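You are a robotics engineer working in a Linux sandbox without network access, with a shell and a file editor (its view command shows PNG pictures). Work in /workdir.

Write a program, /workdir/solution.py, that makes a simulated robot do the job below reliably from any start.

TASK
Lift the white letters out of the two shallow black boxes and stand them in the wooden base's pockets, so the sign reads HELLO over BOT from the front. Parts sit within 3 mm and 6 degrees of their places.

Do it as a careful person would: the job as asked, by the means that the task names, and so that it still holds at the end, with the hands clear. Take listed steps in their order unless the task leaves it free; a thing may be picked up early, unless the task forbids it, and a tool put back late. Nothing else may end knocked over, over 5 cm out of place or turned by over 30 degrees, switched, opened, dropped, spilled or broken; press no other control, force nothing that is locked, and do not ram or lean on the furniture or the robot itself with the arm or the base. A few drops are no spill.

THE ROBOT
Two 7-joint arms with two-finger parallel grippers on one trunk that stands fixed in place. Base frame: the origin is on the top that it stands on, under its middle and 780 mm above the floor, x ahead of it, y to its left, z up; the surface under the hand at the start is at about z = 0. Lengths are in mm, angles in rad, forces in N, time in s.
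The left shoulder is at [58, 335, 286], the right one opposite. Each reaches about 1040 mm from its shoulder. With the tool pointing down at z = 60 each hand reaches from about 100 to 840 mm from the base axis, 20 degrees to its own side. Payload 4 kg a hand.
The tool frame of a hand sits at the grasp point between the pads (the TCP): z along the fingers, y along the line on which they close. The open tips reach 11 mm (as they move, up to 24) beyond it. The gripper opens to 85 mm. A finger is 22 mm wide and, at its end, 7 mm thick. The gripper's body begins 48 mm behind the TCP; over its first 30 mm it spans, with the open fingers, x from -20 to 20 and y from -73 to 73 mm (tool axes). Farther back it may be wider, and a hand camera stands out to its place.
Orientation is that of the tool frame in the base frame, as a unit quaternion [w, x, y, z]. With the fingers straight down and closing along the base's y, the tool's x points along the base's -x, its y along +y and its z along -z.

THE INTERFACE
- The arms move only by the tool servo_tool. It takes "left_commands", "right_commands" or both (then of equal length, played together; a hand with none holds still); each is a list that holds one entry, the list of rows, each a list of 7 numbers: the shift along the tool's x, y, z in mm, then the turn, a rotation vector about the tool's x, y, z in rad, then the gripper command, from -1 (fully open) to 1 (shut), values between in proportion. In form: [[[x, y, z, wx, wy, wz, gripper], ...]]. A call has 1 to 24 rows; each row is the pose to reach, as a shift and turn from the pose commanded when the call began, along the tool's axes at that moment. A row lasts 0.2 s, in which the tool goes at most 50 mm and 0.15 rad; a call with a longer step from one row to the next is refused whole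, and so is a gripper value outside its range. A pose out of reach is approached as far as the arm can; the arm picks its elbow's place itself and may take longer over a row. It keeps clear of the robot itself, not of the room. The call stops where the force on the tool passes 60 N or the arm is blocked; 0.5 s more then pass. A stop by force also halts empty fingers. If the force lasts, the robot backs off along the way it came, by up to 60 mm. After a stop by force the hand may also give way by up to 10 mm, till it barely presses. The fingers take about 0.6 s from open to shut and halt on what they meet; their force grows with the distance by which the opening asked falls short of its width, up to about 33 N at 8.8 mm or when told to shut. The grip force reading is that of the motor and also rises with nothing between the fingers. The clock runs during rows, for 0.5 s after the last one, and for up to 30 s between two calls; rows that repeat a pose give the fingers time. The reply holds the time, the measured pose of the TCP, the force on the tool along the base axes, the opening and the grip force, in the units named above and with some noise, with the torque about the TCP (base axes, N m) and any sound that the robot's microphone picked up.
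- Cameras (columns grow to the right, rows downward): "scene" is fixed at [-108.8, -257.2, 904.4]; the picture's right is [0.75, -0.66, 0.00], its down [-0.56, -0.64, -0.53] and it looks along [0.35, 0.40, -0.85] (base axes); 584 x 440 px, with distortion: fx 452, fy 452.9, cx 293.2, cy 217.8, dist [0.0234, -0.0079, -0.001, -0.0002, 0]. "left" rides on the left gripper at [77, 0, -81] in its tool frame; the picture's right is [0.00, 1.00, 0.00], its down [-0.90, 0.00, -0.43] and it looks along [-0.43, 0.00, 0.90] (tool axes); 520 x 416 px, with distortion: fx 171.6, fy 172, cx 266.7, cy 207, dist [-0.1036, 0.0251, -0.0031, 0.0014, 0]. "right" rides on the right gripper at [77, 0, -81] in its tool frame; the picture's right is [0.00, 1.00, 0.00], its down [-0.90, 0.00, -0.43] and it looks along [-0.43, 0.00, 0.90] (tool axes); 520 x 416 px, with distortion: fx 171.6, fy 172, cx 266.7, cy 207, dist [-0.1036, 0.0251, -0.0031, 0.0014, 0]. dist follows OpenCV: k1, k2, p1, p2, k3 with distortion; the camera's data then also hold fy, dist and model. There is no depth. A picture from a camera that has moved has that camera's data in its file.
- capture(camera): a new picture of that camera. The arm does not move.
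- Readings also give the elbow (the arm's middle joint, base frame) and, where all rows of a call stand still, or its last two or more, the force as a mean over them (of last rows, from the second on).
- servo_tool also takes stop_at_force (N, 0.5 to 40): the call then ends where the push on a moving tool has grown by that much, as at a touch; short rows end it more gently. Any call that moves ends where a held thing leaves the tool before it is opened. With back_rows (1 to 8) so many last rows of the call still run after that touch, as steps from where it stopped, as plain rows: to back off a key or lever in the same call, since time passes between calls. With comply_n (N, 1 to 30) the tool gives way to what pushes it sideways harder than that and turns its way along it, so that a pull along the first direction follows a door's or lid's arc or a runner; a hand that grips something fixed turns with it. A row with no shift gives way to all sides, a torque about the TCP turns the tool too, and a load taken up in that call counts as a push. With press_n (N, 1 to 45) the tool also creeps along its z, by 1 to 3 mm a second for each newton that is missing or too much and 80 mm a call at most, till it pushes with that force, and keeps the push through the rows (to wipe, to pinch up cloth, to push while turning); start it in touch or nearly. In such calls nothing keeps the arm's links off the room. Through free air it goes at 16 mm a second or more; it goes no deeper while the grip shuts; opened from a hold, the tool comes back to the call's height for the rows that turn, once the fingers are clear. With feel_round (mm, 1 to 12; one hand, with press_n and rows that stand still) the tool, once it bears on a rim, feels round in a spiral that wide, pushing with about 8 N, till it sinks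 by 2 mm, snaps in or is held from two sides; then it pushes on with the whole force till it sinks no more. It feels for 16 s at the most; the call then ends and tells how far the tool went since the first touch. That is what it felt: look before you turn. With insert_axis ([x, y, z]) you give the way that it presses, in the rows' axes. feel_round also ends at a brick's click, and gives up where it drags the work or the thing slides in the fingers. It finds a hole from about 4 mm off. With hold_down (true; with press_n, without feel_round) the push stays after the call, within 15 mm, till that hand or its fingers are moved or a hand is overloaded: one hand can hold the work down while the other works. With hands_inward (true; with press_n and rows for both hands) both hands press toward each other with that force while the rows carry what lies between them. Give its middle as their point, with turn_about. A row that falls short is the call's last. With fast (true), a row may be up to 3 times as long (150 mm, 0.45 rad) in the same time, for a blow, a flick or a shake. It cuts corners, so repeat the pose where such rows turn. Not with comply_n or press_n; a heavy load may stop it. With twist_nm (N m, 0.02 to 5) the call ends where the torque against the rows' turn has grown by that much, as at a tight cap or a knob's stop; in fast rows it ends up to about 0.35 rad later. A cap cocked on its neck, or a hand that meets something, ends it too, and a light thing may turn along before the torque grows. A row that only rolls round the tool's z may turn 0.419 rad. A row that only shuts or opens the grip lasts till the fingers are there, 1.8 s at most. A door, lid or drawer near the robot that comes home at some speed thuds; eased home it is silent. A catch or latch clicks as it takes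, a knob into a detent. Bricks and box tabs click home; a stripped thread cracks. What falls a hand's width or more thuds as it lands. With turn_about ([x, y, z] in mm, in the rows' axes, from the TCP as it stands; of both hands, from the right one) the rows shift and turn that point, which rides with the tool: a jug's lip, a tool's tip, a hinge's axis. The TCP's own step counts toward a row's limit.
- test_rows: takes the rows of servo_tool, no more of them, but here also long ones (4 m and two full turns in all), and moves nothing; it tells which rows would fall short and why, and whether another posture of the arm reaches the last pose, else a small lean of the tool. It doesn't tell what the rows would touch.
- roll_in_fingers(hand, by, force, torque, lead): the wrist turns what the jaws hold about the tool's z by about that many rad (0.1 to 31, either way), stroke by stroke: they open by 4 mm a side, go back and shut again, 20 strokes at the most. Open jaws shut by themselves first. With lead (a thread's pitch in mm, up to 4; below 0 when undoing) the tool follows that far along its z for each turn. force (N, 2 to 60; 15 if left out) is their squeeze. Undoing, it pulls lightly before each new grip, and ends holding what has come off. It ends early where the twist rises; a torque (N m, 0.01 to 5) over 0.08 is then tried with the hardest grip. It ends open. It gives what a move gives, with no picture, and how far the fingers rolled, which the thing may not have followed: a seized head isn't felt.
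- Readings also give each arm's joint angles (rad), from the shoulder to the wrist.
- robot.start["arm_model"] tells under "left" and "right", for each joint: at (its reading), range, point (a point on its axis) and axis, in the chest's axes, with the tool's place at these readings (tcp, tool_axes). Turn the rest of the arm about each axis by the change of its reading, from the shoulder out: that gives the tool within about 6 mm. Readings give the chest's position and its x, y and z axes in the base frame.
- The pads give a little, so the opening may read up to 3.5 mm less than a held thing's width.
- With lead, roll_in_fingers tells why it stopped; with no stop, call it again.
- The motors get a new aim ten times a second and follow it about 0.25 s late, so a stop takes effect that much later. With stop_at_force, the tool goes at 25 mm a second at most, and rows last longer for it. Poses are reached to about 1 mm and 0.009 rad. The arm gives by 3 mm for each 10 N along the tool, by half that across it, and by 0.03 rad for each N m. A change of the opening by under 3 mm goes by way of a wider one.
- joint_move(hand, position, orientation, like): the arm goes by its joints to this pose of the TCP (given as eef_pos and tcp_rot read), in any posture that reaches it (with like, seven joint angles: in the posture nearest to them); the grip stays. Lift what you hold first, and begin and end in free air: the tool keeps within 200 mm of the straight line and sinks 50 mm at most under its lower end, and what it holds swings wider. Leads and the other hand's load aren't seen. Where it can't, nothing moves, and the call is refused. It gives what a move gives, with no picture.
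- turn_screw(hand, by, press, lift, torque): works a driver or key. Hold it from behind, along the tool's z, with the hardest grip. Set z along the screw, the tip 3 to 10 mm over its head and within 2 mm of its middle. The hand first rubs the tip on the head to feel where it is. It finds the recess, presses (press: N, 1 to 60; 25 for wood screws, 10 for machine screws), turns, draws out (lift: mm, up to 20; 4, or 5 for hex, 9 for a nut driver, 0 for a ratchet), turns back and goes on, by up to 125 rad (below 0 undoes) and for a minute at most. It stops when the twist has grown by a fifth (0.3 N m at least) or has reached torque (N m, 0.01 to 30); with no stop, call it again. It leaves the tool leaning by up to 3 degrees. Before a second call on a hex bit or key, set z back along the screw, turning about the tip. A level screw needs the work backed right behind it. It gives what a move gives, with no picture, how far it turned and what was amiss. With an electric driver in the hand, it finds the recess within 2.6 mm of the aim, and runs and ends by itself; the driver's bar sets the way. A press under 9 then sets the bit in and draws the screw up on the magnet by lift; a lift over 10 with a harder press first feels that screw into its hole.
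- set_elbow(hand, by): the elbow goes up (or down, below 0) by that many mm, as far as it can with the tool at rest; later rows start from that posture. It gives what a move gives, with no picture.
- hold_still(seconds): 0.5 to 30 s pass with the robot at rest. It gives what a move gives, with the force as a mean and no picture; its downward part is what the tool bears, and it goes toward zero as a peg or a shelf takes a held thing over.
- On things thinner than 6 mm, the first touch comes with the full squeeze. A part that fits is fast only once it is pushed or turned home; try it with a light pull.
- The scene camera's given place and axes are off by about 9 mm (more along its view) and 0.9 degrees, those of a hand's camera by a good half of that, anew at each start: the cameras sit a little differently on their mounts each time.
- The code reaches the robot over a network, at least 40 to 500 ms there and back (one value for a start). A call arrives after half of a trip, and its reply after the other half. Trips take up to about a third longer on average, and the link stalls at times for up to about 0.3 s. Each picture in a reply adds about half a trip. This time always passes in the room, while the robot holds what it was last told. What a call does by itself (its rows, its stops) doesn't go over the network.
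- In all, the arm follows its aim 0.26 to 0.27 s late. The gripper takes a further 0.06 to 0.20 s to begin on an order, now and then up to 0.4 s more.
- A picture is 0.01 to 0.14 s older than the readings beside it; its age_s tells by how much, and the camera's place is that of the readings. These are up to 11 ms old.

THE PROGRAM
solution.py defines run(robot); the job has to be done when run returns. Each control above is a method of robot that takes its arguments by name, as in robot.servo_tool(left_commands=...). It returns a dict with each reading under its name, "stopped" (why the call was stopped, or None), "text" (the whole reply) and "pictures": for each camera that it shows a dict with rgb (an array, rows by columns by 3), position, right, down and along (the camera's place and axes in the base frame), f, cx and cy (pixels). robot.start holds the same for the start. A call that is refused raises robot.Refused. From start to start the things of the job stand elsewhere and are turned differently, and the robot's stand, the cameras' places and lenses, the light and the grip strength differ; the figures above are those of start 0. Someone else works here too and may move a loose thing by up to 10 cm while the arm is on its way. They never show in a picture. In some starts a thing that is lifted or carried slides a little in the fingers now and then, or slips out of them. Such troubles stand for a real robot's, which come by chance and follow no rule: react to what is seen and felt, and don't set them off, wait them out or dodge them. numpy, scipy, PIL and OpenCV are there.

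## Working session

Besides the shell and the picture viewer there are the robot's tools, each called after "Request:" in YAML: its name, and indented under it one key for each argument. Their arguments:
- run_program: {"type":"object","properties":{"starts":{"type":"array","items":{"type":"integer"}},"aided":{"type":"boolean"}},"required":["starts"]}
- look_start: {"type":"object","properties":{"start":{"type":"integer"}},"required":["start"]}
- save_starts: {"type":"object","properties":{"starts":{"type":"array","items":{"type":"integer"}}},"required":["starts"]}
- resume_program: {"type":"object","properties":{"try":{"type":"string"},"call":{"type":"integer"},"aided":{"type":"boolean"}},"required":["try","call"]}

Start 0 reads:
time_s: 0.0
left_eef_pos: [488.1, 239.0, 281.7]
left_tcp_rot: [0.0, 0.0, 1.0, 0.0]
left_contact_force: [0.4, 0.3, 1.1]
left_torque: [0.02, 0.03, -0.02]
left_gripper_width: 85.1
left_grasp_force: 0.1
left_joint angles: [-0.342, 0.452, -0.833, 1.517, 0.34, 1.323, 2.616]
left_elbow: [225.6, 397.3, 666.8]
right_eef_pos: [436.6, -143.8, 353.4]
right_tcp_rot: [0.002, 0.001, 1.0, 0.0]
right_contact_force: [0.3, -0.9, -0.4]
right_torque: [0.0, 0.0, 0.0]
right_gripper_width: 85.2
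right_grasp_force: 0.1
right_joint angles: [0.068, 0.302, -0.546, 1.396, 0.159, 1.484, 2.532]
right_elbow: [185.2, -327.8, 689.4]
chest position: [-0.0, 0.1, 285.7]
chest axes: [[1.0, 0.0, 0.0], [0.0, 1.0, 0.0], [0.0, 0.0, 1.0]]
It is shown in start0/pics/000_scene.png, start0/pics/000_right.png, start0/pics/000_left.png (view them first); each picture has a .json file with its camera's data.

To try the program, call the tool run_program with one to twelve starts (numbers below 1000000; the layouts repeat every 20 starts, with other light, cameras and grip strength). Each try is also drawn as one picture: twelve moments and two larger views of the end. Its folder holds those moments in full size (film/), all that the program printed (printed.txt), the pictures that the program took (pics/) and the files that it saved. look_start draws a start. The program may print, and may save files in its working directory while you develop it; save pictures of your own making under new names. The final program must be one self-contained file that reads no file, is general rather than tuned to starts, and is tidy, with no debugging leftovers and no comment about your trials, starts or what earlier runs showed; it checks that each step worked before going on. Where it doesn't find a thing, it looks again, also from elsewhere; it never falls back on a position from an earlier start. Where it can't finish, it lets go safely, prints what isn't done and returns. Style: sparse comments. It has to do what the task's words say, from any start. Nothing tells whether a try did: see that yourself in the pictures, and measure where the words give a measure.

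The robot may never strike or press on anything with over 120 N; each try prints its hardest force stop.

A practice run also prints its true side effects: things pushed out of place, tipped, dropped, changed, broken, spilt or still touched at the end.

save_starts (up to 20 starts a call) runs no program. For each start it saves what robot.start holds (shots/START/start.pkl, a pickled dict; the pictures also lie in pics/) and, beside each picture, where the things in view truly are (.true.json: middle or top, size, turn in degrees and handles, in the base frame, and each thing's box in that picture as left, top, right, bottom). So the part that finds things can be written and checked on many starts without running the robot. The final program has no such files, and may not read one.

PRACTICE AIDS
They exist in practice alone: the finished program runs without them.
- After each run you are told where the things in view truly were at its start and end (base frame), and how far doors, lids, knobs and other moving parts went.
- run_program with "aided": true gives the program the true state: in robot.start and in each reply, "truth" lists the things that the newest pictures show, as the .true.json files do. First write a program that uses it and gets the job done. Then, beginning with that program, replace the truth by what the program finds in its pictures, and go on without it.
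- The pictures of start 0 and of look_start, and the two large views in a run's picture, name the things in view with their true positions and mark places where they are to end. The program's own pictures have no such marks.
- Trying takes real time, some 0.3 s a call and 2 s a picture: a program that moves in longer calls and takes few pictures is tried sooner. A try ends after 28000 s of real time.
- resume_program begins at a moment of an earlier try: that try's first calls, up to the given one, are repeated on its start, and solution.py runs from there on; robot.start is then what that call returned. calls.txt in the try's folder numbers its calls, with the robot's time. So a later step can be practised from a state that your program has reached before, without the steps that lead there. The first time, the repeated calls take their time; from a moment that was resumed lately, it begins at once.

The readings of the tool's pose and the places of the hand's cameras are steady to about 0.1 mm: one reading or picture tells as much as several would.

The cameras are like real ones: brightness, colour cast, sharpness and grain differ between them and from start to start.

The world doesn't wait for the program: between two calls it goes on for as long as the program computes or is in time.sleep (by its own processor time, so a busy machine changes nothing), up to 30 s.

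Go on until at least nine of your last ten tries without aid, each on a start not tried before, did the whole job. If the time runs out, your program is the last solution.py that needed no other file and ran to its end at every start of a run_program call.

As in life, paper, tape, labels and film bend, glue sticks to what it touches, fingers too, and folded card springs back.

```bash
cd /workdir; ls -laR . | head -50; cat start0/pics/*.json; nproc; free -g; python3 -c "import cv2, scipy, numpy; print(cv2.__version__, scipy.__version__, numpy.__version__)"
```

```text
.:
total 16
drwxr-xr-x  4 agent agent 4096 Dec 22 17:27 .
drwxr-xr-x 22 root  root  4096 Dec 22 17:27 ..
drwxr-xr-x  2 agent agent 4096 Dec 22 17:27 pics
drwxr-xr-x  3 agent agent 4096 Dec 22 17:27 start0

./pics:
total 8
drwxr-xr-x 2 agent agent 4096 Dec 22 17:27 .
drwxr-xr-x 4 agent agent 4096 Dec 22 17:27 ..

./start0:
total 12
drwxr-xr-x 3 agent agent 4096 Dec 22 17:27 .
drwxr-xr-x 4 agent agent 4096 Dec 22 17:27 ..
drwxr-xr-x 2 agent agent 4096 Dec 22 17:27 pics

./start0/pics:
total 924
drwxr-xr-x 2 agent agent   4096 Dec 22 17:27 .
drwxr-xr-x 3 agent agent   4096 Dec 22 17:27 ..
-rw-r--r-- 1 agent agent    265 Jan  1  1970 000_left.json
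-rw-r--r-- 1 agent agent 266647 Jan  1  1970 000_left.png
-rw-r--r-- 1 agent agent    269 Jan  1  1970 000_right.json
-rw-r--r-- 1 agent agent 264559 Jan  1  1970 000_right.png
-rw-r--r-- 1 agent agent    276 Jan  1  1970 000_scene.json
-rw-r--r-- 1 agent agent 385584 Jan  1  1970 000_scene.png
{"position": [411.6, 239.0, 363.0], "right": [-0.0005, 1.0, 0.0011], "down": [0.9029, -0.0, 0.43], "along": [0.43, 0.0012, -0.9029], "f": 171.6, "cx": 266.7, "cy": 207.0, "fy": 172.0, "dist": [-0.1036, 0.0251, -0.0031, 0.0014, 0], "model": "radial", "age_s": 0.096}{"position": [359.9, -143.5, 434.4], "right": [0.0004, 1.0, 0.0001], "down": [0.9015, -0.0003, 0.4328], "along": [0.4328, 0.0, -0.9015], "f": 171.6, "cx": 266.7, "cy": 207.0, "fy": 172.0, "dist": [-0.1036, 0.0251, -0.0031, 0.0014, 0], "model": "radial", "age_s": 0.109}{"position": [-108.8, -257.2, 904.4], "right": [0.7541, -0.6568, 0.0], "down": [-0.5582, -0.6409, -0.5269], "along": [0.3461, 0.3973, -0.8499], "f": 452.0, "cx": 293.2, "cy": 217.8, "fy": 452.9, "dist": [0.0234, -0.0079, -0.001, -0.0002, 0], "model": "radial", "age_s": 0.109}2
               total        used        free      shared  buff/cache   available
Mem:               3           0           3           0           0           3
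Swap:              0           0           0
4.12.0 1.16.1 2.3.5
```

View /workdir/start0/pics/000_scene.png

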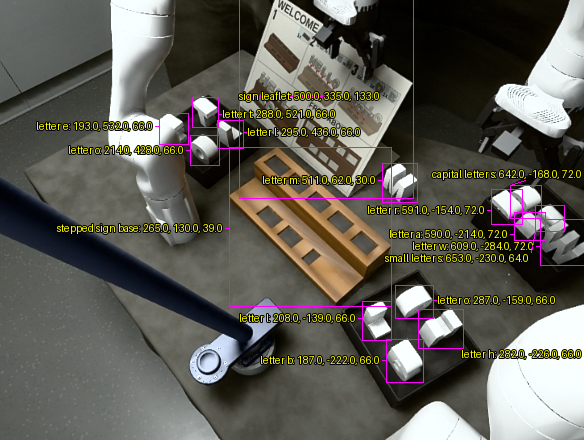

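View /workdir/start0/pics/000_right.png

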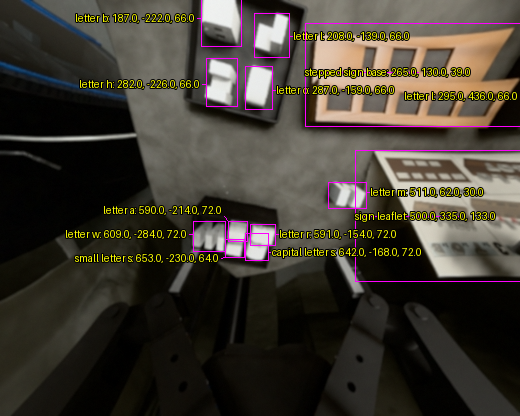

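View /workdir/start0/pics/000_left.png

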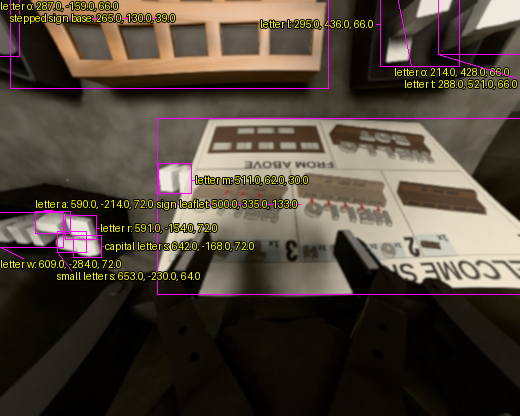

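Request:
save_starts:
  starts: [0,1,2,3,4,5,6,7,8,9,10,11,12,13,14,15,16,17,18,19]

```text
shots/0: start.pkl, pics/000_scene.true.json, pics/000_right.true.json, pics/000_left.true.json
shots/1: start.pkl, pics/000_scene.true.json, pics/000_right.true.json, pics/000_left.true.json
shots/2: start.pkl, pics/000_scene.true.json, pics/000_right.true.json, pics/000_left.true.json
shots/3: start.pkl, pics/000_scene.true.json, pics/000_right.true.json, pics/000_left.true.json
shots/4: start.pkl, pics/000_scene.true.json, pics/000_right.true.json, pics/000_left.true.json
shots/5: start.pkl, pics/000_scene.true.json, pics/000_right.true.json, pics/000_left.true.json
shots/6: start.pkl, pics/000_scene.true.json, pics/000_right.true.json, pics/000_left.true.json
shots/7: start.pkl, pics/000_scene.true.json, pics/000_right.true.json, pics/000_left.true.json
shots/8: start.pkl, pics/000_scene.true.json, pics/000_right.true.json, pics/000_left.true.json
shots/9: start.pkl, pics/000_scene.true.json, pics/000_right.true.json, pics/000_left.true.json
shots/10: start.pkl, pics/000_scene.true.json, pics/000_right.true.json, pics/000_left.true.json
shots/11: start.pkl, pics/000_scene.true.json, pics/000_right.true.json, pics/000_left.true.json
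shots/12: start.pkl, pics/000_scene.true.json, pics/000_right.true.json, pics/000_left.true.json
shots/13: start.pkl, pics/000_scene.true.json, pics/000_right.true.json, pics/000_left.true.json
shots/14: start.pkl, pics/000_scene.true.json, pics/000_right.true.json, pics/000_left.true.json
shots/15: start.pkl, pics/000_scene.true.json, pics/000_right.true.json, pics/000_left.true.json
shots/16: start.pkl, pics/000_scene.true.json, pics/000_right.true.json, pics/000_left.true.json
shots/17: start.pkl, pics/000_scene.true.json, pics/000_right.true.json, pics/000_left.true.json
shots/18: start.pkl, pics/000_scene.true.json, pics/000_right.true.json, pics/000_left.true.json
shots/19: start.pkl, pics/000_scene.true.json, pics/000_right.true.json, pics/000_left.true.json
```

Request:
look_start:
  start: 1

```text
time_s: 0.0
left_eef_pos: [543.5, 10.0, 285.8]
left_tcp_rot: [0.0, 0.0, 1.0, 0.0]
left_contact_force: [-1.3, -0.1, 0.6]
left_torque: [0.0, -0.01, 0.04]
left_gripper_width: 85.0
left_grasp_force: 0.0
left_joint angles: [0.459, 0.702, -0.286, 0.934, 0.183, 1.525, 2.452]
left_elbow: [305.9, 216.8, 607.2]
right_eef_pos: [411.9, -407.1, 293.1]
right_tcp_rot: [0.0, 0.0, 1.0, 0.0]
right_contact_force: [-0.4, 0.4, -0.3]
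right_torque: [-0.03, 0.0, -0.02]
right_gripper_width: 85.3
right_grasp_force: 0.1
right_joint angles: [0.874, 0.436, 1.557, 1.773, -0.445, 1.381, -2.372]
right_elbow: [190.2, -197.2, 664.6]
chest position: [0.2, 0.0, 285.7]
chest axes: [[1.0, -0.0002, 0.0], [0.0002, 1.0, 0.0], [0.0, 0.0, 1.0]]
pictures: runs/002_start1/pics/000_scene.png, runs/002_start1/pics/000_right.png, runs/002_start1/pics/000_left.png
```

```bash
cd /workdir; ls shots/0 shots/0/pics; cat shots/0/pics/000_scene.true.json; echo; python3 -c "
import pickle
d=pickle.load(open('shots/0/start.pkl','rb'))
for k,v in d.items():
    if k=='pictures':
        for c,p in v.items(): print(c,{a:(b if a!='rgb' else b.shape) for a,b in p.items()})
    else: print(k,repr(v))
"
```

```text
shots/0:
pics
start.pkl

shots/0/pics:
000_left.json
000_left.png
000_left.true.json
000_right.json
000_right.png
000_right.true.json
000_scene.json
000_scene.png
000_scene.true.json
{"time_s": 0.0, "things": [{"name": "letter h", "centre": [282.0, -226.0, 66.0], "size": [57.0, 34.0, 60.0], "yaw": 164.0, "tilt": 0, "foot_top_z": [36.0, 96.0], "box": [418, 309, 463, 348]}, {"name": "letter e", "centre": [193.0, 532.0, 66.0], "size": [50.0, 34.0, 60.0], "yaw": -80.0, "tilt": 0, "foot_top_z": [36.0, 96.0], "box": [159, 113, 188, 144]}, {"name": "letter l", "centre": [208.0, -139.0, 66.0], "size": [47.0, 34.0, 60.0], "yaw": -106.0, "tilt": 0, "foot_top_z": [36.0, 96.0], "box": [362, 301, 391, 340]}, {"name": "letter l", "centre": [295.0, 436.0, 66.0], "size": [47.0, 34.0, 60.0], "yaw": 6.0, "tilt": 0, "foot_top_z": [36.0, 96.0], "box": [217, 120, 243, 148]}, {"name": "letter o", "centre": [214.0, 428.0, 66.0], "size": [61.0, 34.0, 60.0], "yaw": -82.0, "tilt": 0, "foot_top_z": [36.0, 96.0], "box": [190, 135, 219, 165]}, {"name": "letter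 b", "centre": [187.0, -222.0, 66.0], "size": [55.0, 34.0, 60.0], "yaw": -103.0, "tilt": 0, "foot_top_z": [36.0, 96.0], "box": [386, 339, 423, 382]}, {"name": "letter o", "centre": [287.0, -159.0, 66.0], "size": [61.0, 34.0, 60.0], "yaw": -16.0, "tilt": 0, "foot_top_z": [36.0, 96.0], "box": [395, 285, 433, 318]}, {"name": "letter t", "centre": [288.0, 521.0, 66.0], "size": [56.0, 34.0, 60.0], "yaw": -88.0, "tilt": 0, "foot_top_z": [36.0, 96.0], "box": [192, 97, 218, 127]}, {"name": "sign leaflet", "centre": [500.0, 335.0, 133.0], "size": [420.0, 193.0, 265.0], "yaw": -90.0, "tilt": 0, "foot_top_z": [0.0, 265.0], "box": [239, -6, 413, 198]}, {"name": "letter m", "centre": [511.0, 62.0, 30.0], "size": [63.0, 40.0, 60.0], "yaw": -98.0, "tilt": 0, "foot_top_z": [0.0, 60.0], "box": [382, 163, 417, 202]}, {"name": "letter r", "centre": [591.0, -154.0, 72.0], "size": [57.0, 40.0, 60.0], "yaw": -101.0, "tilt": 0, "foot_top_z": [42.0, 102.0], "box": [491, 189, 522, 224]}, {"name": "letter a", "centre": [590.0, -214.0, 72.0], "size": [64.0, 40.0, 60.0], "yaw": -11.0, "tilt": 0, "foot_top_z": [42.0, 102.0], "box": [514, 212, 545, 240]}, {"name": "stepped sign base", "centre": [265.0, 130.0, 39.0], "size": [360.0, 154.0, 78.0], "yaw": -90.0, "tilt": 0, "foot_top_z": [0.0, 78.0], "box": [229, 147, 391, 306]}, {"name": "capital letter s", "centre": [642.0, -168.0, 72.0], "size": [53.0, 40.0, 60.0], "yaw": -105.0, "tilt": 0, "foot_top_z": [42.0, 102.0], "box": [510, 185, 541, 218]}, {"name": "letter w", "centre": [609.0, -284.0, 72.0], "size": [76.0, 40.0, 60.0], "yaw": -101.0, "tilt": 0, "foot_top_z": [42.0, 102.0], "box": [540, 219, 588, 265]}, {"name": "small letter s", "centre": [653.0, -230.0, 64.0], "size": [38.0, 40.0, 43.0], "yaw": -14.0, "tilt": 0, "foot_top_z": [42.0, 85.0],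 "box": [535, 205, 564, 231]}]}
stopped None
text 'time_s: 0.0\nleft_eef_pos: [488.1, 239.0, 281.7]\nleft_tcp_rot: [0.0, 0.0, 1.0, 0.0]\nleft_contact_force: [0.4, 0.3, 1.1]\nleft_torque: [0.02, 0.03, -0.02]\nleft_gripper_width: 85.1\nleft_grasp_force: 0.1\nleft_joint angles: [-0.342, 0.452, -0.833, 1.517, 0.34, 1.323, 2.616]\nleft_elbow: [225.6, 397.3, 666.8]\nright_eef_pos: [436.6, -143.8, 353.4]\nright_tcp_rot: [0.002, 0.001, 1.0, 0.0]\nright_contact_force: [0.3, -0.9, -0.4]\nright_torque: [0.0, 0.0, 0.0]\nright_gripper_width: 85.2\nright_grasp_force: 0.1\nright_joint angles: [0.068, 0.302, -0.546, 1.396, 0.159, 1.484, 2.532]\nright_elbow: [185.2, -327.8, 689.4]\nchest position: [-0.0, 0.1, 285.7]\nchest axes: [[1.0, 0.0, 0.0], [0.0, 1.0, 0.0], [0.0, 0.0, 1.0]]'
time_s 0.0
left_eef_pos [488.1, 239.0, 281.7]
left_tcp_rot [0.0, 0.0, 1.0, 0.0]
left_contact_force [0.4, 0.3, 1.1]
left_torque [0.02, 0.03, -0.02]
left_gripper_width 85.1
left_grasp_force 0.1
left_joint angles [-0.342, 0.452, -0.833, 1.517, 0.34, 1.323, 2.616]
left_elbow [225.6, 397.3, 666.8]
right_eef_pos [436.6, -143.8, 353.4]
right_tcp_rot [0.002, 0.001, 1.0, 0.0]
right_contact_force [0.3, -0.9, -0.4]
right_torque [0.0, 0.0, 0.0]
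right_gripper_width 85.2
right_grasp_force 0.1
right_joint angles [0.068, 0.302, -0.546, 1.396, 0.159, 1.484, 2.532]
right_elbow [185.2, -327.8, 689.4]
chest position [-0.0, 0.1, 285.7]
chest axes [[1.0, 0.0, 0.0], [0.0, 1.0, 0.0], [0.0, 0.0, 1.0]]
scene {'position': array([-108.8, -257.2,  904.4]), 'right': array([ 0.7541, -0.6568,  0.    ]), 'down': array([-0.5582, -0.6409, -0.5269]), 'along': array([ 0.3461,  0.3973, -0.8499]), 'f': 452.0, 'cx': 293.2, 'cy': 217.8, 'fy': 452.9, 'dist': array([ 0.0234, -0.0079, -0.001 , -0.0002,  0.    ]), 'model': 'radial', 'age_s': 0.109, 'rgb': (440, 584, 3)}
right {'position': array([ 359.9, -143.5,  434.4]), 'right': array([4.e-04, 1.e+00, 1.e-04]), 'down': array([ 9.015e-01, -3.000e-04,  4.328e-01]), 'along': array([ 0.4328,  0.    , -0.9015]), 'f': 171.6, 'cx': 266.7, 'cy': 207.0, 'fy': 172.0, 'dist': array([-0.1036,  0.0251, -0.0031,  0.0014,  0.    ]), 'model': 'radial', 'age_s': 0.109, 'rgb': (416, 520, 3)}
left {'position': array([411.6, 239. , 363. ]), 'right': array([-5.0e-04,  1.0e+00,  1.1e-03]), 'down': array([ 0.9029, -0.    ,  0.43  ]), 'along': array([ 0.43  ,  0.0012, -0.9029]), 'f': 171.6, 'cx': 266.7, 'cy': 207.0, 'fy': 172.0, 'dist': array([-0.1036,  0.0251, -0.0031,  0.0014,  0.    ]), 'model': 'radial', 'age_s': 0.096, 'rgb': (416, 520, 3)}
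arm_model {'left': {'at': [-0.34156, 0.45274, -0.8327, 1.51652, 0.34086, 1.32313, 2.61695], 'range': [[-3.05433, 3.05433], [-2.19911, 2.19911], [-3.05433, 3.05433], [0.03491, 2.53073], [-3.05433, 3.05433], [-2.04204, 2.04204], [-3.05433, 3.05433]], 'point': [[60.0, 330.0, -128.3], [58.2, 335.1, 0.0], [142.8, 371.9, 189.2], [226.9, 397.3, 380.5], [399.3, 290.6, 331.5], [488.1, 239.0, 305.5], [488.0, 238.9, 138.0]], 'axis': [[0.0, 0.0, -1.0], [-0.335, 0.9422, 0.0], [0.4122, 0.1465, 0.8992], [0.4014, 0.8568, -0.3236], [0.8391, -0.4857, -0.245], [0.501, 0.8654, 0.0005], [0.0003, 0.0004, -1.0]], 'slides': [False, False, False, False, False, False, False], 'tcp': [488.1, 238.9, -4.0], 'tool_axes': [[-1.0, 0.0001, -0.0003], [0.0001, 1.0, 0.0004], [0.0003, 0.0004, -1.0]]}, 'right': {'at': [0.06754, 0.30281, -0.54716, 1.39591, 0.15848, 1.48388, 2.53247], 'range': [[-3.05433, 3.05433], [-2.19911, 2.19911], [-3.05433, 3.05433], [0.03491, 2.53073], [-3.05433, 3.05433], [-2.04204, 2.04204], [-3.05433, 3.05433]], 'point': [[60.0, -330.0, -128.3], [60.4, -335.4, 0.0], [123.4, -337.5, 200.8], [182.4, -328.0, 402.6], [349.4, -204.3, 386.0], [436.0, -143.9, 377.0], [436.4, -143.8, 209.6]], 'axis': [[0.0, 0.0, 1.0], [-0.0674, 0.9977, 0.0], [-0.2975, -0.0201, -0.9545], [-0.5531, 0.8186, 0.1551], [-0.8181, -0.5688, 0.0847], [-0.571, 0.821, -0.0021], [-0.003, 0.0005, 1.0]], 'slides': [False, False, False, False, False, False, False], 'tcp': [436.8, -143.9, 67.5], 'tool_axes': [[-1.0, 0.0014, -0.003], [0.0014, 1.0, -0.0005], [0.003, -0.0005, -1.0]]}}
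```

View /workdir/runs/002_start1/pics/000_scene.png

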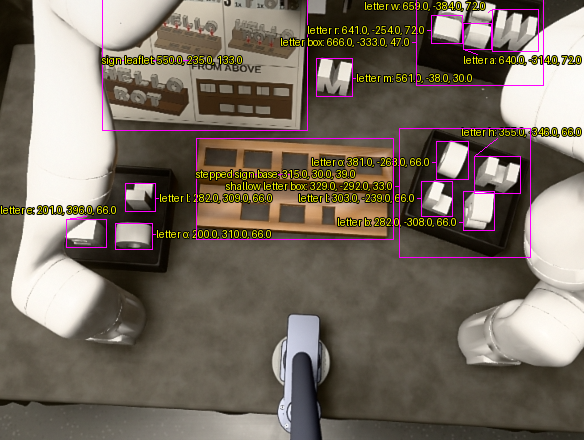

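```bash
cd /workdir; mkdir -p v; cat > tt.py <<'E'
import json,pickle,glob,numpy as np
from PIL import Image
for s in range(20):
    T={}
    for c in ['scene','left','right']:
        for t in json.load(open(f'shots/{s}/pics/000_{c}.true.json'))['things']:
            T[(t['name'],tuple(t['centre']))]=t
    d=pickle.load(open(f'shots/{s}/start.pkl','rb'))
    print('==',s,'cam',d['pictures']['scene']['position'],d['pictures']['scene']['f'],d['pictures']['left']['f'],d['pictures']['right']['f'],d['left_eef_pos'],d['right_eef_pos'])
    for k,t in sorted(T.items()):
        if t['size'][1]==40: continue
        print('   ',t['name'],t['centre'],t['size'],t['yaw'],t['foot_top_z'])
for k in range(0,20,6):
    ims=[pickle.load(open(f'shots/{s}/start.pkl','rb'))['pictures']['scene']['rgb'] for s in range(k,min(20,k+6))]
    W=Image.new('RGB',(584*3,440*2))
    for i,im in enumerate(ims): W.paste(Image.fromarray(im),(584*(i%3),440*(i//3)))
    W.save(f'v/sc{k}.png')
E
python3 tt.py
```

```text
== 0 cam [-108.8 -257.2  904.4] 452.0 171.6 171.6 [488.1, 239.0, 281.7] [436.6, -143.8, 353.4]
    letter b [187.0, -222.0, 66.0] [55.0, 34.0, 60.0] -103.0 [36.0, 96.0]
    letter e [193.0, 532.0, 66.0] [50.0, 34.0, 60.0] -80.0 [36.0, 96.0]
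    letter h [282.0, -226.0, 66.0] [57.0, 34.0, 60.0] 164.0 [36.0, 96.0]
    letter l [208.0, -139.0, 66.0] [47.0, 34.0, 60.0] -106.0 [36.0, 96.0]
    letter l [295.0, 436.0, 66.0] [47.0, 34.0, 60.0] 6.0 [36.0, 96.0]
    letter o [214.0, 428.0, 66.0] [61.0, 34.0, 60.0] -82.0 [36.0, 96.0]
    letter o [287.0, -159.0, 66.0] [61.0, 34.0, 60.0] -16.0 [36.0, 96.0]
    letter t [288.0, 521.0, 66.0] [56.0, 34.0, 60.0] -88.0 [36.0, 96.0]
    sign leaflet [500.0, 335.0, 133.0] [420.0, 193.0, 265.0] -90.0 [0.0, 265.0]
    stepped sign base [265.0, 130.0, 39.0] [360.0, 154.0, 78.0] -90.0 [0.0, 78.0]
== 1 cam [ -46.    13.4 1063.2] 570.9 171.6 171.6 [543.5, 10.0, 285.8] [411.9, -407.1, 293.1]
    letter b [282.0, -308.0, 66.0] [55.0, 34.0, 60.0] 174.0 [36.0, 96.0]
    letter box [666.0, -333.0, 47.0] [221.0, 140.0, 94.0] -102.0 [0.0, 94.0]
    letter e [201.0, 396.0, 66.0] [50.0, 34.0, 60.0] 89.0 [36.0, 96.0]
    letter h [355.0, -346.0, 66.0] [57.0, 34.0, 60.0] -105.0 [36.0, 96.0]
    letter l [282.0, 309.0, 66.0] [47.0, 34.0, 60.0] 0.0 [36.0, 96.0]
    letter l [303.0, -239.0, 66.0] [47.0, 34.0, 60.0] -109.0 [36.0, 96.0]
    letter o [200.0, 310.0, 66.0] [61.0, 34.0, 60.0] -88.0 [36.0, 96.0]
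    letter o [381.0, -263.0, 66.0] [61.0, 34.0, 60.0] -19.0 [36.0, 96.0]
    letter t [270.0, 411.0, 66.0] [56.0, 34.0, 60.0] -121.0 [36.0, 96.0]
    shallow letter box [329.0, -292.0, 33.0] [190.0, 185.0, 66.0] -107.0 [0.0, 66.0]
    sign leaflet [550.0, 235.0, 133.0] [420.0, 193.0, 265.0] -90.0 [0.0, 265.0]
    stepped sign base [315.0, 30.0, 39.0] [360.0, 154.0, 78.0] -90.0 [0.0, 78.0]
== 2 cam [-138.1  881.6 1131.6] 585.8 171.6 171.6 [411.8, 204.4, 275.5] [435.5, -147.8, 340.4]
    letter b [255.0, -237.0, 66.0] [55.0, 34.0, 60.0] -79.0 [36.0, 96.0]
    letter e [283.0, 485.0, 66.0] [50.0, 34.0, 60.0] 87.0 [36.0, 96.0]
    letter h [336.0, -222.0, 66.0] [57.0, 34.0, 60.0] -78.0 [36.0, 96.0]
    letter l [249.0, -156.0, 66.0] [47.0, 34.0, 60.0] -62.0 [36.0, 96.0]
    letter l [360.0, 395.0, 66.0] [47.0, 34.0, 60.0] -2.0 [36.0, 96.0]
    letter o [278.0, 399.0, 66.0] [61.0, 34.0, 60.0] -90.0 [36.0, 96.0]
    letter o [321.0, -138.0, 66.0] [61.0, 34.0, 60.0] 8.0 [36.0, 96.0]
    letter t [379.0, 457.0, 66.0] [56.0, 34.0, 60.0] 25.0 [36.0, 96.0]
    shallow letter box [288.0, -188.0, 33.0] [190.0, 185.0, 66.0] -80.0 [0.0, 66.0]
    shallow letter box [321.0, 440.0, 33.0] [190.0, 185.0, 66.0] -93.0 [0.0, 66.0]
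    sign leaflet [550.0, 335.0, 133.0] [420.0, 193.0, 265.0] -90.0 [0.0, 265.0]
    stepped sign base [315.0, 130.0, 39.0] [360.0, 154.0, 78.0] -90.0 [0.0, 78.0]
== 3 cam [ -40.7 -118.1 1039.9] 505.0 171.6 171.6 [366.6, 84.5, 336.4] [370.9, -272.7, 341.4]
    letter b [222.0, -293.0, 66.0] [55.0, 34.0, 60.0] -113.0 [36.0, 96.0]
    letter e [243.0, 437.0, 66.0] [50.0, 34.0, 60.0] 119.0 [36.0, 96.0]
    letter h [306.0, -326.0, 66.0] [57.0, 34.0, 60.0] -157.0 [36.0, 96.0]
    letter l [257.0, -214.0, 66.0] [47.0, 34.0, 60.0] -116.0 [36.0, 96.0]
    letter l [356.0, 401.0, 66.0] [47.0, 34.0, 60.0] 30.0 [36.0, 96.0]
    letter o [284.0, 361.0, 66.0] [61.0, 34.0, 60.0] -58.0 [36.0, 96.0]
    letter o [332.0, -248.0, 66.0] [61.0, 34.0, 60.0] -26.0 [36.0, 96.0]
    letter t [323.0, 480.0, 66.0] [56.0, 34.0, 60.0] 175.0 [36.0, 96.0]
    shallow letter box [276.0, -270.0, 33.0] [190.0, 185.0, 66.0] -114.0 [0.0, 66.0]
    sign leaflet [550.0, 285.0, 133.0] [420.0, 193.0, 265.0] -90.0 [0.0, 265.0]
    stepped sign base [315.0, 80.0, 39.0] [360.0, 154.0, 78.0] -90.0 [0.0, 78.0]
== 4 cam [-137.1  -20.9 1078.6] 576.1 171.6 171.6 [452.5, -81.2, 331.6] [419.5, -583.0, 292.7]
    letter b [236.0, -412.0, 66.0] [55.0, 34.0, 60.0] 102.0 [36.0, 96.0]
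    letter box [666.0, -433.0, 47.0] [221.0, 140.0, 94.0] -102.0 [0.0, 94.0]
    letter e [229.0, 260.0, 66.0] [50.0, 34.0, 60.0] 84.0 [36.0, 96.0]
    letter h [321.0, -427.0, 66.0] [57.0, 34.0, 60.0] -87.0 [36.0, 96.0]
    letter l [238.0, -342.0, 66.0] [47.0, 34.0, 60.0] -91.0 [36.0, 96.0]
    letter l [315.0, 198.0, 66.0] [47.0, 34.0, 60.0] -116.0 [36.0, 96.0]
    letter o [248.0, 190.0, 66.0] [61.0, 34.0, 60.0] -83.0 [36.0, 96.0]
    letter o [303.0, -334.0, 66.0] [61.0, 34.0, 60.0] 20.0 [36.0, 96.0]
    letter t [324.0, 281.0, 66.0] [56.0, 34.0, 60.0] -89.0 [36.0, 96.0]
    shallow letter box [279.0, -384.0, 33.0] [190.0, 185.0, 66.0] -89.0 [0.0, 66.0]
    sign leaflet [550.0, 135.0, 133.0] [420.0, 193.0, 265.0] -90.0 [0.0, 265.0]
    stepped sign base [315.0, -70.0, 39.0] [360.0, 154.0, 78.0] -90.0 [0.0, 78.0]
== 5 cam [-114.8  -83.1 1086.8] 585.8 171.6 171.6 [458.5, -35.9, 373.2] [438.9, -447.9, 364.6]
    letter b [279.0, -381.0, 66.0] [55.0, 34.0, 60.0] -109.0 [36.0, 96.0]
    letter e [265.0, 362.0, 66.0] [50.0, 34.0, 60.0] 68.0 [36.0, 96.0]
    letter h [346.0, -403.0, 66.0] [57.0, 34.0, 60.0] -81.0 [36.0, 96.0]
    letter l [308.0, -300.0, 66.0] [47.0, 34.0, 60.0] -112.0 [36.0, 96.0]
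    letter l [308.0, 251.0, 66.0] [47.0, 34.0, 60.0] -21.0 [36.0, 96.0]
    letter o [222.0, 273.0, 66.0] [61.0, 34.0, 60.0] -43.0 [36.0, 96.0]
    letter o [376.0, -310.0, 66.0] [61.0, 34.0, 60.0] -155.0 [36.0, 96.0]
    letter t [341.0, 331.0, 66.0] [56.0, 34.0, 60.0] -115.0 [36.0, 96.0]
    shallow letter box [332.0, -354.0, 33.0] [190.0, 185.0, 66.0] -110.0 [0.0, 66.0]
    sign leaflet [550.0, 185.0, 133.0] [420.0, 193.0, 265.0] -90.0 [0.0, 265.0]
    stepped sign base [315.0, -20.0, 39.0] [360.0, 154.0, 78.0] -90.0 [0.0, 78.0]
== 6 cam [ -36.8   -1.4 1067.8] 465.3 171.6 171.6 [451.4, 87.9, 320.6] [453.7, -299.4, 288.1]
    letter b [246.0, -289.0, 66.0] [55.0, 34.0, 60.0] 160.0 [36.0, 96.0]
    letter e [255.0, 470.0, 66.0] [50.0, 34.0, 60.0] 82.0 [36.0, 96.0]
    letter h [302.0, -326.0, 66.0] [57.0, 34.0, 60.0] -116.0 [36.0, 96.0]
    letter l [269.0, -212.0, 66.0] [47.0, 34.0, 60.0] -120.0 [36.0, 96.0]
    letter l [325.0, 374.0, 66.0] [47.0, 34.0, 60.0] -7.0 [36.0, 96.0]
    letter o [243.0, 385.0, 66.0] [61.0, 34.0, 60.0] -95.0 [36.0, 96.0]
    letter o [341.0, -250.0, 66.0] [61.0, 34.0, 60.0] -30.0 [36.0, 96.0]
    letter t [336.0, 459.0, 66.0] [56.0, 34.0, 60.0] -101.0 [36.0, 96.0]
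    shallow letter box [285.0, -269.0, 33.0] [190.0, 185.0, 66.0] -118.0 [0.0, 66.0]
    sign leaflet [550.0, 285.0, 133.0] [420.0, 193.0, 265.0] -90.0 [0.0, 265.0]
    stepped sign base [315.0, 80.0, 39.0] [360.0, 154.0, 78.0] -90.0 [0.0, 78.0]
== 7 cam [   6.5  -19.1 1049.9] 469.4 171.6 171.6 [421.6, 183.4, 350.4] [440.3, -132.6, 270.4]
    letter b [305.0, -245.0, 66.0] [55.0, 34.0, 60.0] -75.0 [36.0, 96.0]
    letter e [244.0, 507.0, 66.0] [50.0, 34.0, 60.0] 114.0 [36.0, 96.0]
    letter h [369.0, -230.0, 66.0] [57.0, 34.0, 60.0] 9.0 [36.0, 96.0]
    letter l [284.0, -162.0, 66.0] [47.0, 34.0, 60.0] -78.0 [36.0, 96.0]
    letter l [354.0, 462.0, 66.0] [47.0, 34.0, 60.0] 25.0 [36.0, 96.0]
    letter o [279.0, 428.0, 66.0] [61.0, 34.0, 60.0] -63.0 [36.0, 96.0]
    letter o [363.0, -142.0, 66.0] [61.0, 34.0, 60.0] 12.0 [36.0, 96.0]
    letter t [318.0, 540.0, 66.0] [56.0, 34.0, 60.0] -69.0 [36.0, 96.0]
    shallow letter box [334.0, -194.0, 33.0] [190.0, 185.0, 66.0] -76.0 [0.0, 66.0]
    sign leaflet [550.0, 335.0, 133.0] [420.0, 193.0, 265.0] -90.0 [0.0, 265.0]
    stepped sign base [315.0, 130.0, 39.0] [360.0, 154.0, 78.0] -90.0 [0.0, 78.0]
== 8 cam [-10.9 416.6 941.4] 404.8 171.6 171.6 [543.4, 13.4, 300.6] [430.9, -446.2, 337.0]
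    letter b [275.0, -395.0, 66.0] [55.0, 34.0, 60.0] -91.0 [36.0, 96.0]
    letter e [275.0, 349.0, 66.0] [50.0, 34.0, 60.0] -53.0 [36.0, 96.0]
    letter h [344.0, -386.0, 66.0] [57.0, 34.0, 60.0] -155.0 [36.0, 96.0]
    letter l [261.0, -294.0, 66.0] [47.0, 34.0, 60.0] 82.0 [36.0, 96.0]
    letter l [374.0, 278.0, 66.0] [47.0, 34.0, 60.0] 3.0 [36.0, 96.0]
    letter o [292.0, 275.0, 66.0] [61.0, 34.0, 60.0] -85.0 [36.0, 96.0]
    letter o [360.0, -312.0, 66.0] [61.0, 34.0, 60.0] -4.0 [36.0, 96.0]
    letter t [371.0, 364.0, 66.0] [56.0, 34.0, 60.0] -91.0 [36.0, 96.0]
    shallow letter box [317.0, -354.0, 33.0] [190.0, 185.0, 66.0] -92.0 [0.0, 66.0]
    sign leaflet [550.0, 185.0, 133.0] [420.0, 193.0, 265.0] -90.0 [0.0, 265.0]
    stepped sign base [315.0, -20.0, 39.0] [360.0, 154.0, 78.0] -90.0 [0.0, 78.0]
== 9 cam [ -32.7 -175.7 1035.9] 469.4 171.6 171.6 [369.8, 69.2, 364.1] [484.2, -246.5, 272.5]
    letter b [282.0, -274.0, 66.0] [55.0, 34.0, 60.0] -100.0 [36.0, 96.0]
    letter box [666.0, -283.0, 47.0] [221.0, 140.0, 94.0] -102.0 [0.0, 94.0]
    letter e [210.0, 425.0, 66.0] [50.0, 34.0, 60.0] 98.0 [36.0, 96.0]
    letter h [362.0, -289.0, 66.0] [57.0, 34.0, 60.0] -99.0 [36.0, 96.0]
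    letter l [298.0, -190.0, 66.0] [47.0, 34.0, 60.0] -103.0 [36.0, 96.0]
    letter l [304.0, 352.0, 66.0] [47.0, 34.0, 60.0] 9.0 [36.0, 96.0]
    letter o [222.0, 340.0, 66.0] [61.0, 34.0, 60.0] -79.0 [36.0, 96.0]
    letter o [378.0, -205.0, 66.0] [61.0, 34.0, 60.0] -13.0 [36.0, 96.0]
    letter t [283.0, 422.0, 66.0] [56.0, 34.0, 60.0] 25.0 [36.0, 96.0]
    shallow letter box [330.0, -240.0, 33.0] [190.0, 185.0, 66.0] -101.0 [0.0, 66.0]
    stepped sign base [315.0, 80.0, 39.0] [360.0, 154.0, 78.0] -90.0 [0.0, 78.0]
== 10 cam [-197.9 -601.2  989.5] 553.3 171.6 171.6 [457.8, -41.8, 362.6] [433.5, -629.0, 331.9]
    letter b [202.0, -456.0, 66.0] [55.0, 34.0, 60.0] 11.0 [36.0, 96.0]
    letter box [566.0, -433.0, 47.0] [221.0, 140.0, 94.0] -102.0 [0.0, 94.0]
    letter e [206.0, 304.0, 66.0] [50.0, 34.0, 60.0] -86.0 [36.0, 96.0]
    letter h [263.0, -472.0, 66.0] [57.0, 34.0, 60.0] -95.0 [36.0, 96.0]
    letter l [190.0, -357.0, 66.0] [47.0, 34.0, 60.0] -117.0 [36.0, 96.0]
    letter l [282.0, 212.0, 66.0] [47.0, 34.0, 60.0] -10.0 [36.0, 96.0]
    letter o [202.0, 201.0, 66.0] [61.0, 34.0, 60.0] -86.0 [36.0, 96.0]
    letter o [273.0, -387.0, 66.0] [61.0, 34.0, 60.0] -9.0 [36.0, 96.0]
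    letter t [283.0, 288.0, 66.0] [56.0, 34.0, 60.0] -92.0 [36.0, 96.0]
    sign leaflet [450.0, 135.0, 133.0] [420.0, 193.0, 265.0] -90.0 [0.0, 265.0]
    stepped sign base [215.0, -70.0, 39.0] [360.0, 154.0, 78.0] -90.0 [0.0, 78.0]
== 11 cam [ -33.4 -156.6 1037.7] 435.9 171.6 171.6 [367.6, 79.1, 345.5] [370.0, -272.6, 319.4]
    letter b [290.0, -302.0, 66.0] [55.0, 34.0, 60.0] -64.0 [36.0, 96.0]
    letter e [230.0, 424.0, 66.0] [50.0, 34.0, 60.0] 106.0 [36.0, 96.0]
    letter h [345.0, -262.0, 66.0] [57.0, 34.0, 60.0] 29.0 [36.0, 96.0]
    letter l [254.0, -224.0, 66.0] [47.0, 34.0, 60.0] -67.0 [36.0, 96.0]
    letter l [333.0, 363.0, 66.0] [47.0, 34.0, 60.0] 17.0 [36.0, 96.0]
    letter o [254.0, 341.0, 66.0] [61.0, 34.0, 60.0] -71.0 [36.0, 96.0]
    letter o [313.0, -191.0, 66.0] [61.0, 34.0, 60.0] -100.0 [36.0, 96.0]
    letter t [309.0, 446.0, 66.0] [56.0, 34.0, 60.0] -77.0 [36.0, 96.0]
    shallow letter box [309.0, -246.0, 33.0] [190.0, 185.0, 66.0] -65.0 [0.0, 66.0]
    sign leaflet [550.0, 285.0, 133.0] [420.0, 193.0, 265.0] -90.0 [0.0, 265.0]
    stepped sign base [315.0, 80.0, 39.0] [360.0, 154.0, 78.0] -90.0 [0.0, 78.0]
== 12 cam [ -56.6  -80.4 1111.5] 512.3 171.6 171.6 [542.5, 29.3, 305.0] [549.7, -423.6, 272.3]
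    letter b [240.0, -335.0, 66.0] [55.0, 34.0, 60.0] -140.0 [36.0, 96.0]
    letter box [616.0, -333.0, 47.0] [221.0, 140.0, 94.0] -102.0 [0.0, 94.0]
    letter e [208.0, 387.0, 66.0] [50.0, 34.0, 60.0] 112.0 [36.0, 96.0]
    letter h [318.0, -318.0, 66.0] [57.0, 34.0, 60.0] -87.0 [36.0, 96.0]
    letter l [234.0, -235.0, 66.0] [47.0, 34.0, 60.0] -91.0 [36.0, 96.0]
    letter l [326.0, 340.0, 66.0] [47.0, 34.0, 60.0] -55.0 [36.0, 96.0]
    letter o [260.0, 311.0, 66.0] [61.0, 34.0, 60.0] -113.0 [36.0, 96.0]
    letter o [316.0, -233.0, 66.0] [61.0, 34.0, 60.0] -1.0 [36.0, 96.0]
    letter t [284.0, 417.0, 66.0] [56.0, 34.0, 60.0] -71.0 [36.0, 96.0]
    sign leaflet [500.0, 235.0, 133.0] [420.0, 193.0, 265.0] -90.0 [0.0, 265.0]
== 13 cam [ -65.6 -146.7 1093.9] 476.0 171.6 171.6 [543.3, -10.8, 310.5] [486.6, -449.9, 299.2]
    letter b [213.0, -343.0, 66.0] [55.0, 34.0, 60.0] -82.0 [36.0, 96.0]
    letter box [616.0, -333.0, 47.0] [221.0, 140.0, 94.0] -102.0 [0.0, 94.0]
    letter e [264.0, 402.0, 66.0] [50.0, 34.0, 60.0] -135.0 [36.0, 96.0]
    letter h [294.0, -333.0, 66.0] [57.0, 34.0, 60.0] -81.0 [36.0, 96.0]
    letter l [203.0, -258.0, 66.0] [47.0, 34.0, 60.0] -85.0 [36.0, 96.0]
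    letter l [307.0, 291.0, 66.0] [47.0, 34.0, 60.0] -11.0 [36.0, 96.0]
    letter o [227.0, 326.0, 66.0] [61.0, 34.0, 60.0] -87.0 [36.0, 96.0]
    letter o [284.0, -248.0, 66.0] [61.0, 34.0, 60.0] 5.0 [36.0, 96.0]
    letter t [325.0, 375.0, 66.0] [56.0, 34.0, 60.0] -105.0 [36.0, 96.0]
    sign leaflet [500.0, 235.0, 133.0] [420.0, 193.0, 265.0] -90.0 [0.0, 265.0]
== 14 cam [ -23.6  -14.7 1074.2] 469.4 171.6 171.6 [537.5, 79.2, 289.6] [466.0, -338.1, 313.3]
    letter b [293.0, -304.0, 66.0] [55.0, 34.0, 60.0] -46.0 [36.0, 96.0]
    letter e [235.0, 442.0, 66.0] [50.0, 34.0, 60.0] 80.0 [36.0, 96.0]
    letter h [379.0, -306.0, 66.0] [57.0, 34.0, 60.0] -81.0 [36.0, 96.0]
    letter l [290.0, -215.0, 66.0] [47.0, 34.0, 60.0] -82.0 [36.0, 96.0]
    letter l [300.0, 343.0, 66.0] [47.0, 34.0, 60.0] -9.0 [36.0, 96.0]
    letter o [207.0, 358.0, 66.0] [61.0, 34.0, 60.0] -76.0 [36.0, 96.0]
    letter o [368.0, -220.0, 66.0] [61.0, 34.0, 60.0] 5.0 [36.0, 96.0]
    letter t [315.0, 427.0, 66.0] [56.0, 34.0, 60.0] -103.0 [36.0, 96.0]
    shallow letter box [333.0, -268.0, 33.0] [190.0, 185.0, 66.0] -83.0 [0.0, 66.0]
    sign leaflet [550.0, 285.0, 133.0] [420.0, 193.0, 265.0] -90.0 [0.0, 265.0]
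    stepped sign base [315.0, 80.0, 39.0] [360.0, 154.0, 78.0] -90.0 [0.0, 78.0]
== 15 cam [  11.6    1.4 1071.2] 523.7 171.6 171.6 [459.4, 16.4, 373.3] [442.7, -315.4, 307.6]
    letter b [279.0, -329.0, 66.0] [55.0, 34.0, 60.0] -154.0 [36.0, 96.0]
    letter box [666.0, -333.0, 47.0] [221.0, 140.0, 94.0] -102.0 [0.0, 94.0]
    letter e [241.0, 415.0, 66.0] [50.0, 34.0, 60.0] 86.0 [36.0, 96.0]
    letter h [349.0, -328.0, 66.0] [57.0, 34.0, 60.0] -81.0 [36.0, 96.0]
    letter l [257.0, -252.0, 66.0] [47.0, 34.0, 60.0] -85.0 [36.0, 96.0]
    letter l [300.0, 298.0, 66.0] [47.0, 34.0, 60.0] -19.0 [36.0, 96.0]
    letter o [223.0, 326.0, 66.0] [61.0, 34.0, 60.0] -107.0 [36.0, 96.0]
    letter o [326.0, -246.0, 66.0] [61.0, 34.0, 60.0] 122.0 [36.0, 96.0]
    letter t [329.0, 409.0, 66.0] [56.0, 34.0, 60.0] -95.0 [36.0, 96.0]
    shallow letter box [303.0, -290.0, 33.0] [190.0, 185.0, 66.0] -83.0 [0.0, 66.0]
== 16 cam [-373.5  815.8  945.7] 585.8 171.6 171.6 [455.4, -64.6, 373.2] [484.6, -593.8, 267.2]
    letter b [244.0, -365.0, 66.0] [55.0, 34.0, 60.0] -110.0 [36.0, 96.0]
    letter box [666.0, -383.0, 47.0] [221.0, 140.0, 94.0] -102.0 [0.0, 94.0]
    letter e [264.0, 342.0, 66.0] [50.0, 34.0, 60.0] 101.0 [36.0, 96.0]
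    letter h [320.0, -395.0, 66.0] [57.0, 34.0, 60.0] -109.0 [36.0, 96.0]
    letter l [265.0, -269.0, 66.0] [47.0, 34.0, 60.0] 134.0 [36.0, 96.0]
    letter l [360.0, 273.0, 66.0] [47.0, 34.0, 60.0] 12.0 [36.0, 96.0]
    letter o [279.0, 257.0, 66.0] [61.0, 34.0, 60.0] -76.0 [36.0, 96.0]
    letter o [351.0, -315.0, 66.0] [61.0, 34.0, 60.0] -23.0 [36.0, 96.0]
    letter t [344.0, 357.0, 66.0] [56.0, 34.0, 60.0] -82.0 [36.0, 96.0]
    sign leaflet [550.0, 185.0, 133.0] [420.0, 193.0, 265.0] -90.0 [0.0, 265.0]
    stepped sign base [315.0, -20.0, 39.0] [360.0, 154.0, 78.0] -90.0 [0.0, 78.0]
== 17 cam [ -17.4  -87.  1061.2] 444.4 171.6 171.6 [442.4, 124.8, 265.7] [370.5, -272.7, 348.6]
    letter b [254.0, -297.0, 66.0] [55.0, 34.0, 60.0] -83.0 [36.0, 96.0]
    letter e [188.0, 415.0, 66.0] [50.0, 34.0, 60.0] -169.0 [36.0, 96.0]
    letter h [316.0, -271.0, 66.0] [57.0, 34.0, 60.0] 34.0 [36.0, 96.0]
    letter l [245.0, -211.0, 66.0] [47.0, 34.0, 60.0] -86.0 [36.0, 96.0]
    letter l [295.0, 378.0, 66.0] [47.0, 34.0, 60.0] 16.0 [36.0, 96.0]
    letter o [216.0, 357.0, 66.0] [61.0, 34.0, 60.0] -72.0 [36.0, 96.0]
    letter o [327.0, -203.0, 66.0] [61.0, 34.0, 60.0] 4.0 [36.0, 96.0]
    letter t [273.0, 461.0, 66.0] [56.0, 34.0, 60.0] -78.0 [36.0, 96.0]
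    shallow letter box [244.0, 409.0, 33.0] [190.0, 185.0, 66.0] -75.0 [0.0, 66.0]
    shallow letter box [291.0, -250.0, 33.0] [190.0, 185.0, 66.0] -84.0 [0.0, 66.0]
    sign leaflet [550.0, 285.0, 133.0] [420.0, 193.0, 265.0] -90.0 [0.0, 265.0]
    stepped sign base [315.0, 80.0, 39.0] [360.0, 154.0, 78.0] -90.0 [0.0, 78.0]
== 18 cam [ -74.     7.9 1051.9] 547.1 171.6 171.6 [457.7, 44.1, 361.9] [362.0, -283.6, 350.7]
    letter b [207.0, -326.0, 66.0] [55.0, 34.0, 60.0] -115.0 [36.0, 96.0]
    letter e [272.0, 379.0, 66.0] [50.0, 34.0, 60.0] 103.0 [36.0, 96.0]
    letter h [272.0, -347.0, 66.0] [57.0, 34.0, 60.0] 164.0 [36.0, 96.0]
    letter l [231.0, -246.0, 66.0] [47.0, 34.0, 60.0] -144.0 [36.0, 96.0]
    letter l [365.0, 322.0, 66.0] [47.0, 34.0, 60.0] -129.0 [36.0, 96.0]
    letter o [292.0, 295.0, 66.0] [61.0, 34.0, 60.0] -74.0 [36.0, 96.0]
    letter o [296.0, -274.0, 66.0] [61.0, 34.0, 60.0] -80.0 [36.0, 96.0]
    letter t [352.0, 397.0, 66.0] [56.0, 34.0, 60.0] -80.0 [36.0, 96.0]
    shallow letter box [263.0, -305.0, 33.0] [190.0, 185.0, 66.0] -116.0 [0.0, 66.0]
    sign leaflet [550.0, 235.0, 133.0] [420.0, 193.0, 265.0] -90.0 [0.0, 265.0]
    stepped sign base [315.0, 30.0, 39.0] [360.0, 154.0, 78.0] -90.0 [0.0, 78.0]
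== 19 cam [  -2.   -25.8 1087.9] 433.3 171.6 171.6 [459.1, -26.7, 373.3] [392.0, -428.9, 371.6]
    letter b [293.0, -456.0, 66.0] [55.0, 34.0, 60.0] -14.0 [36.0, 96.0]
    letter e [211.0, 295.0, 66.0] [50.0, 34.0, 60.0] 91.0 [36.0, 96.0]
    letter h [372.0, -432.0, 66.0] [57.0, 34.0, 60.0] -96.0 [36.0, 96.0]
    letter l [273.0, -394.0, 66.0] [47.0, 34.0, 60.0] -74.0 [36.0, 96.0]
    letter l [294.0, 210.0, 66.0] [47.0, 34.0, 60.0] 2.0 [36.0, 96.0]
    letter o [212.0, 209.0, 66.0] [61.0, 34.0, 60.0] -86.0 [36.0, 96.0]
    letter o [351.0, -368.0, 66.0] [61.0, 34.0, 60.0] 16.0 [36.0, 96.0]
    letter t [274.0, 271.0, 66.0] [56.0, 34.0, 60.0] 164.0 [36.0, 96.0]
    shallow letter box [325.0, -422.0, 33.0] [190.0, 185.0, 66.0] -72.0 [0.0, 66.0]
    sign leaflet [550.0, 135.0, 133.0] [420.0, 193.0, 265.0] -90.0 [0.0, 265.0]
    stepped sign base [315.0, -70.0, 39.0] [360.0, 154.0, 78.0] -90.0 [0.0, 78.0]
```

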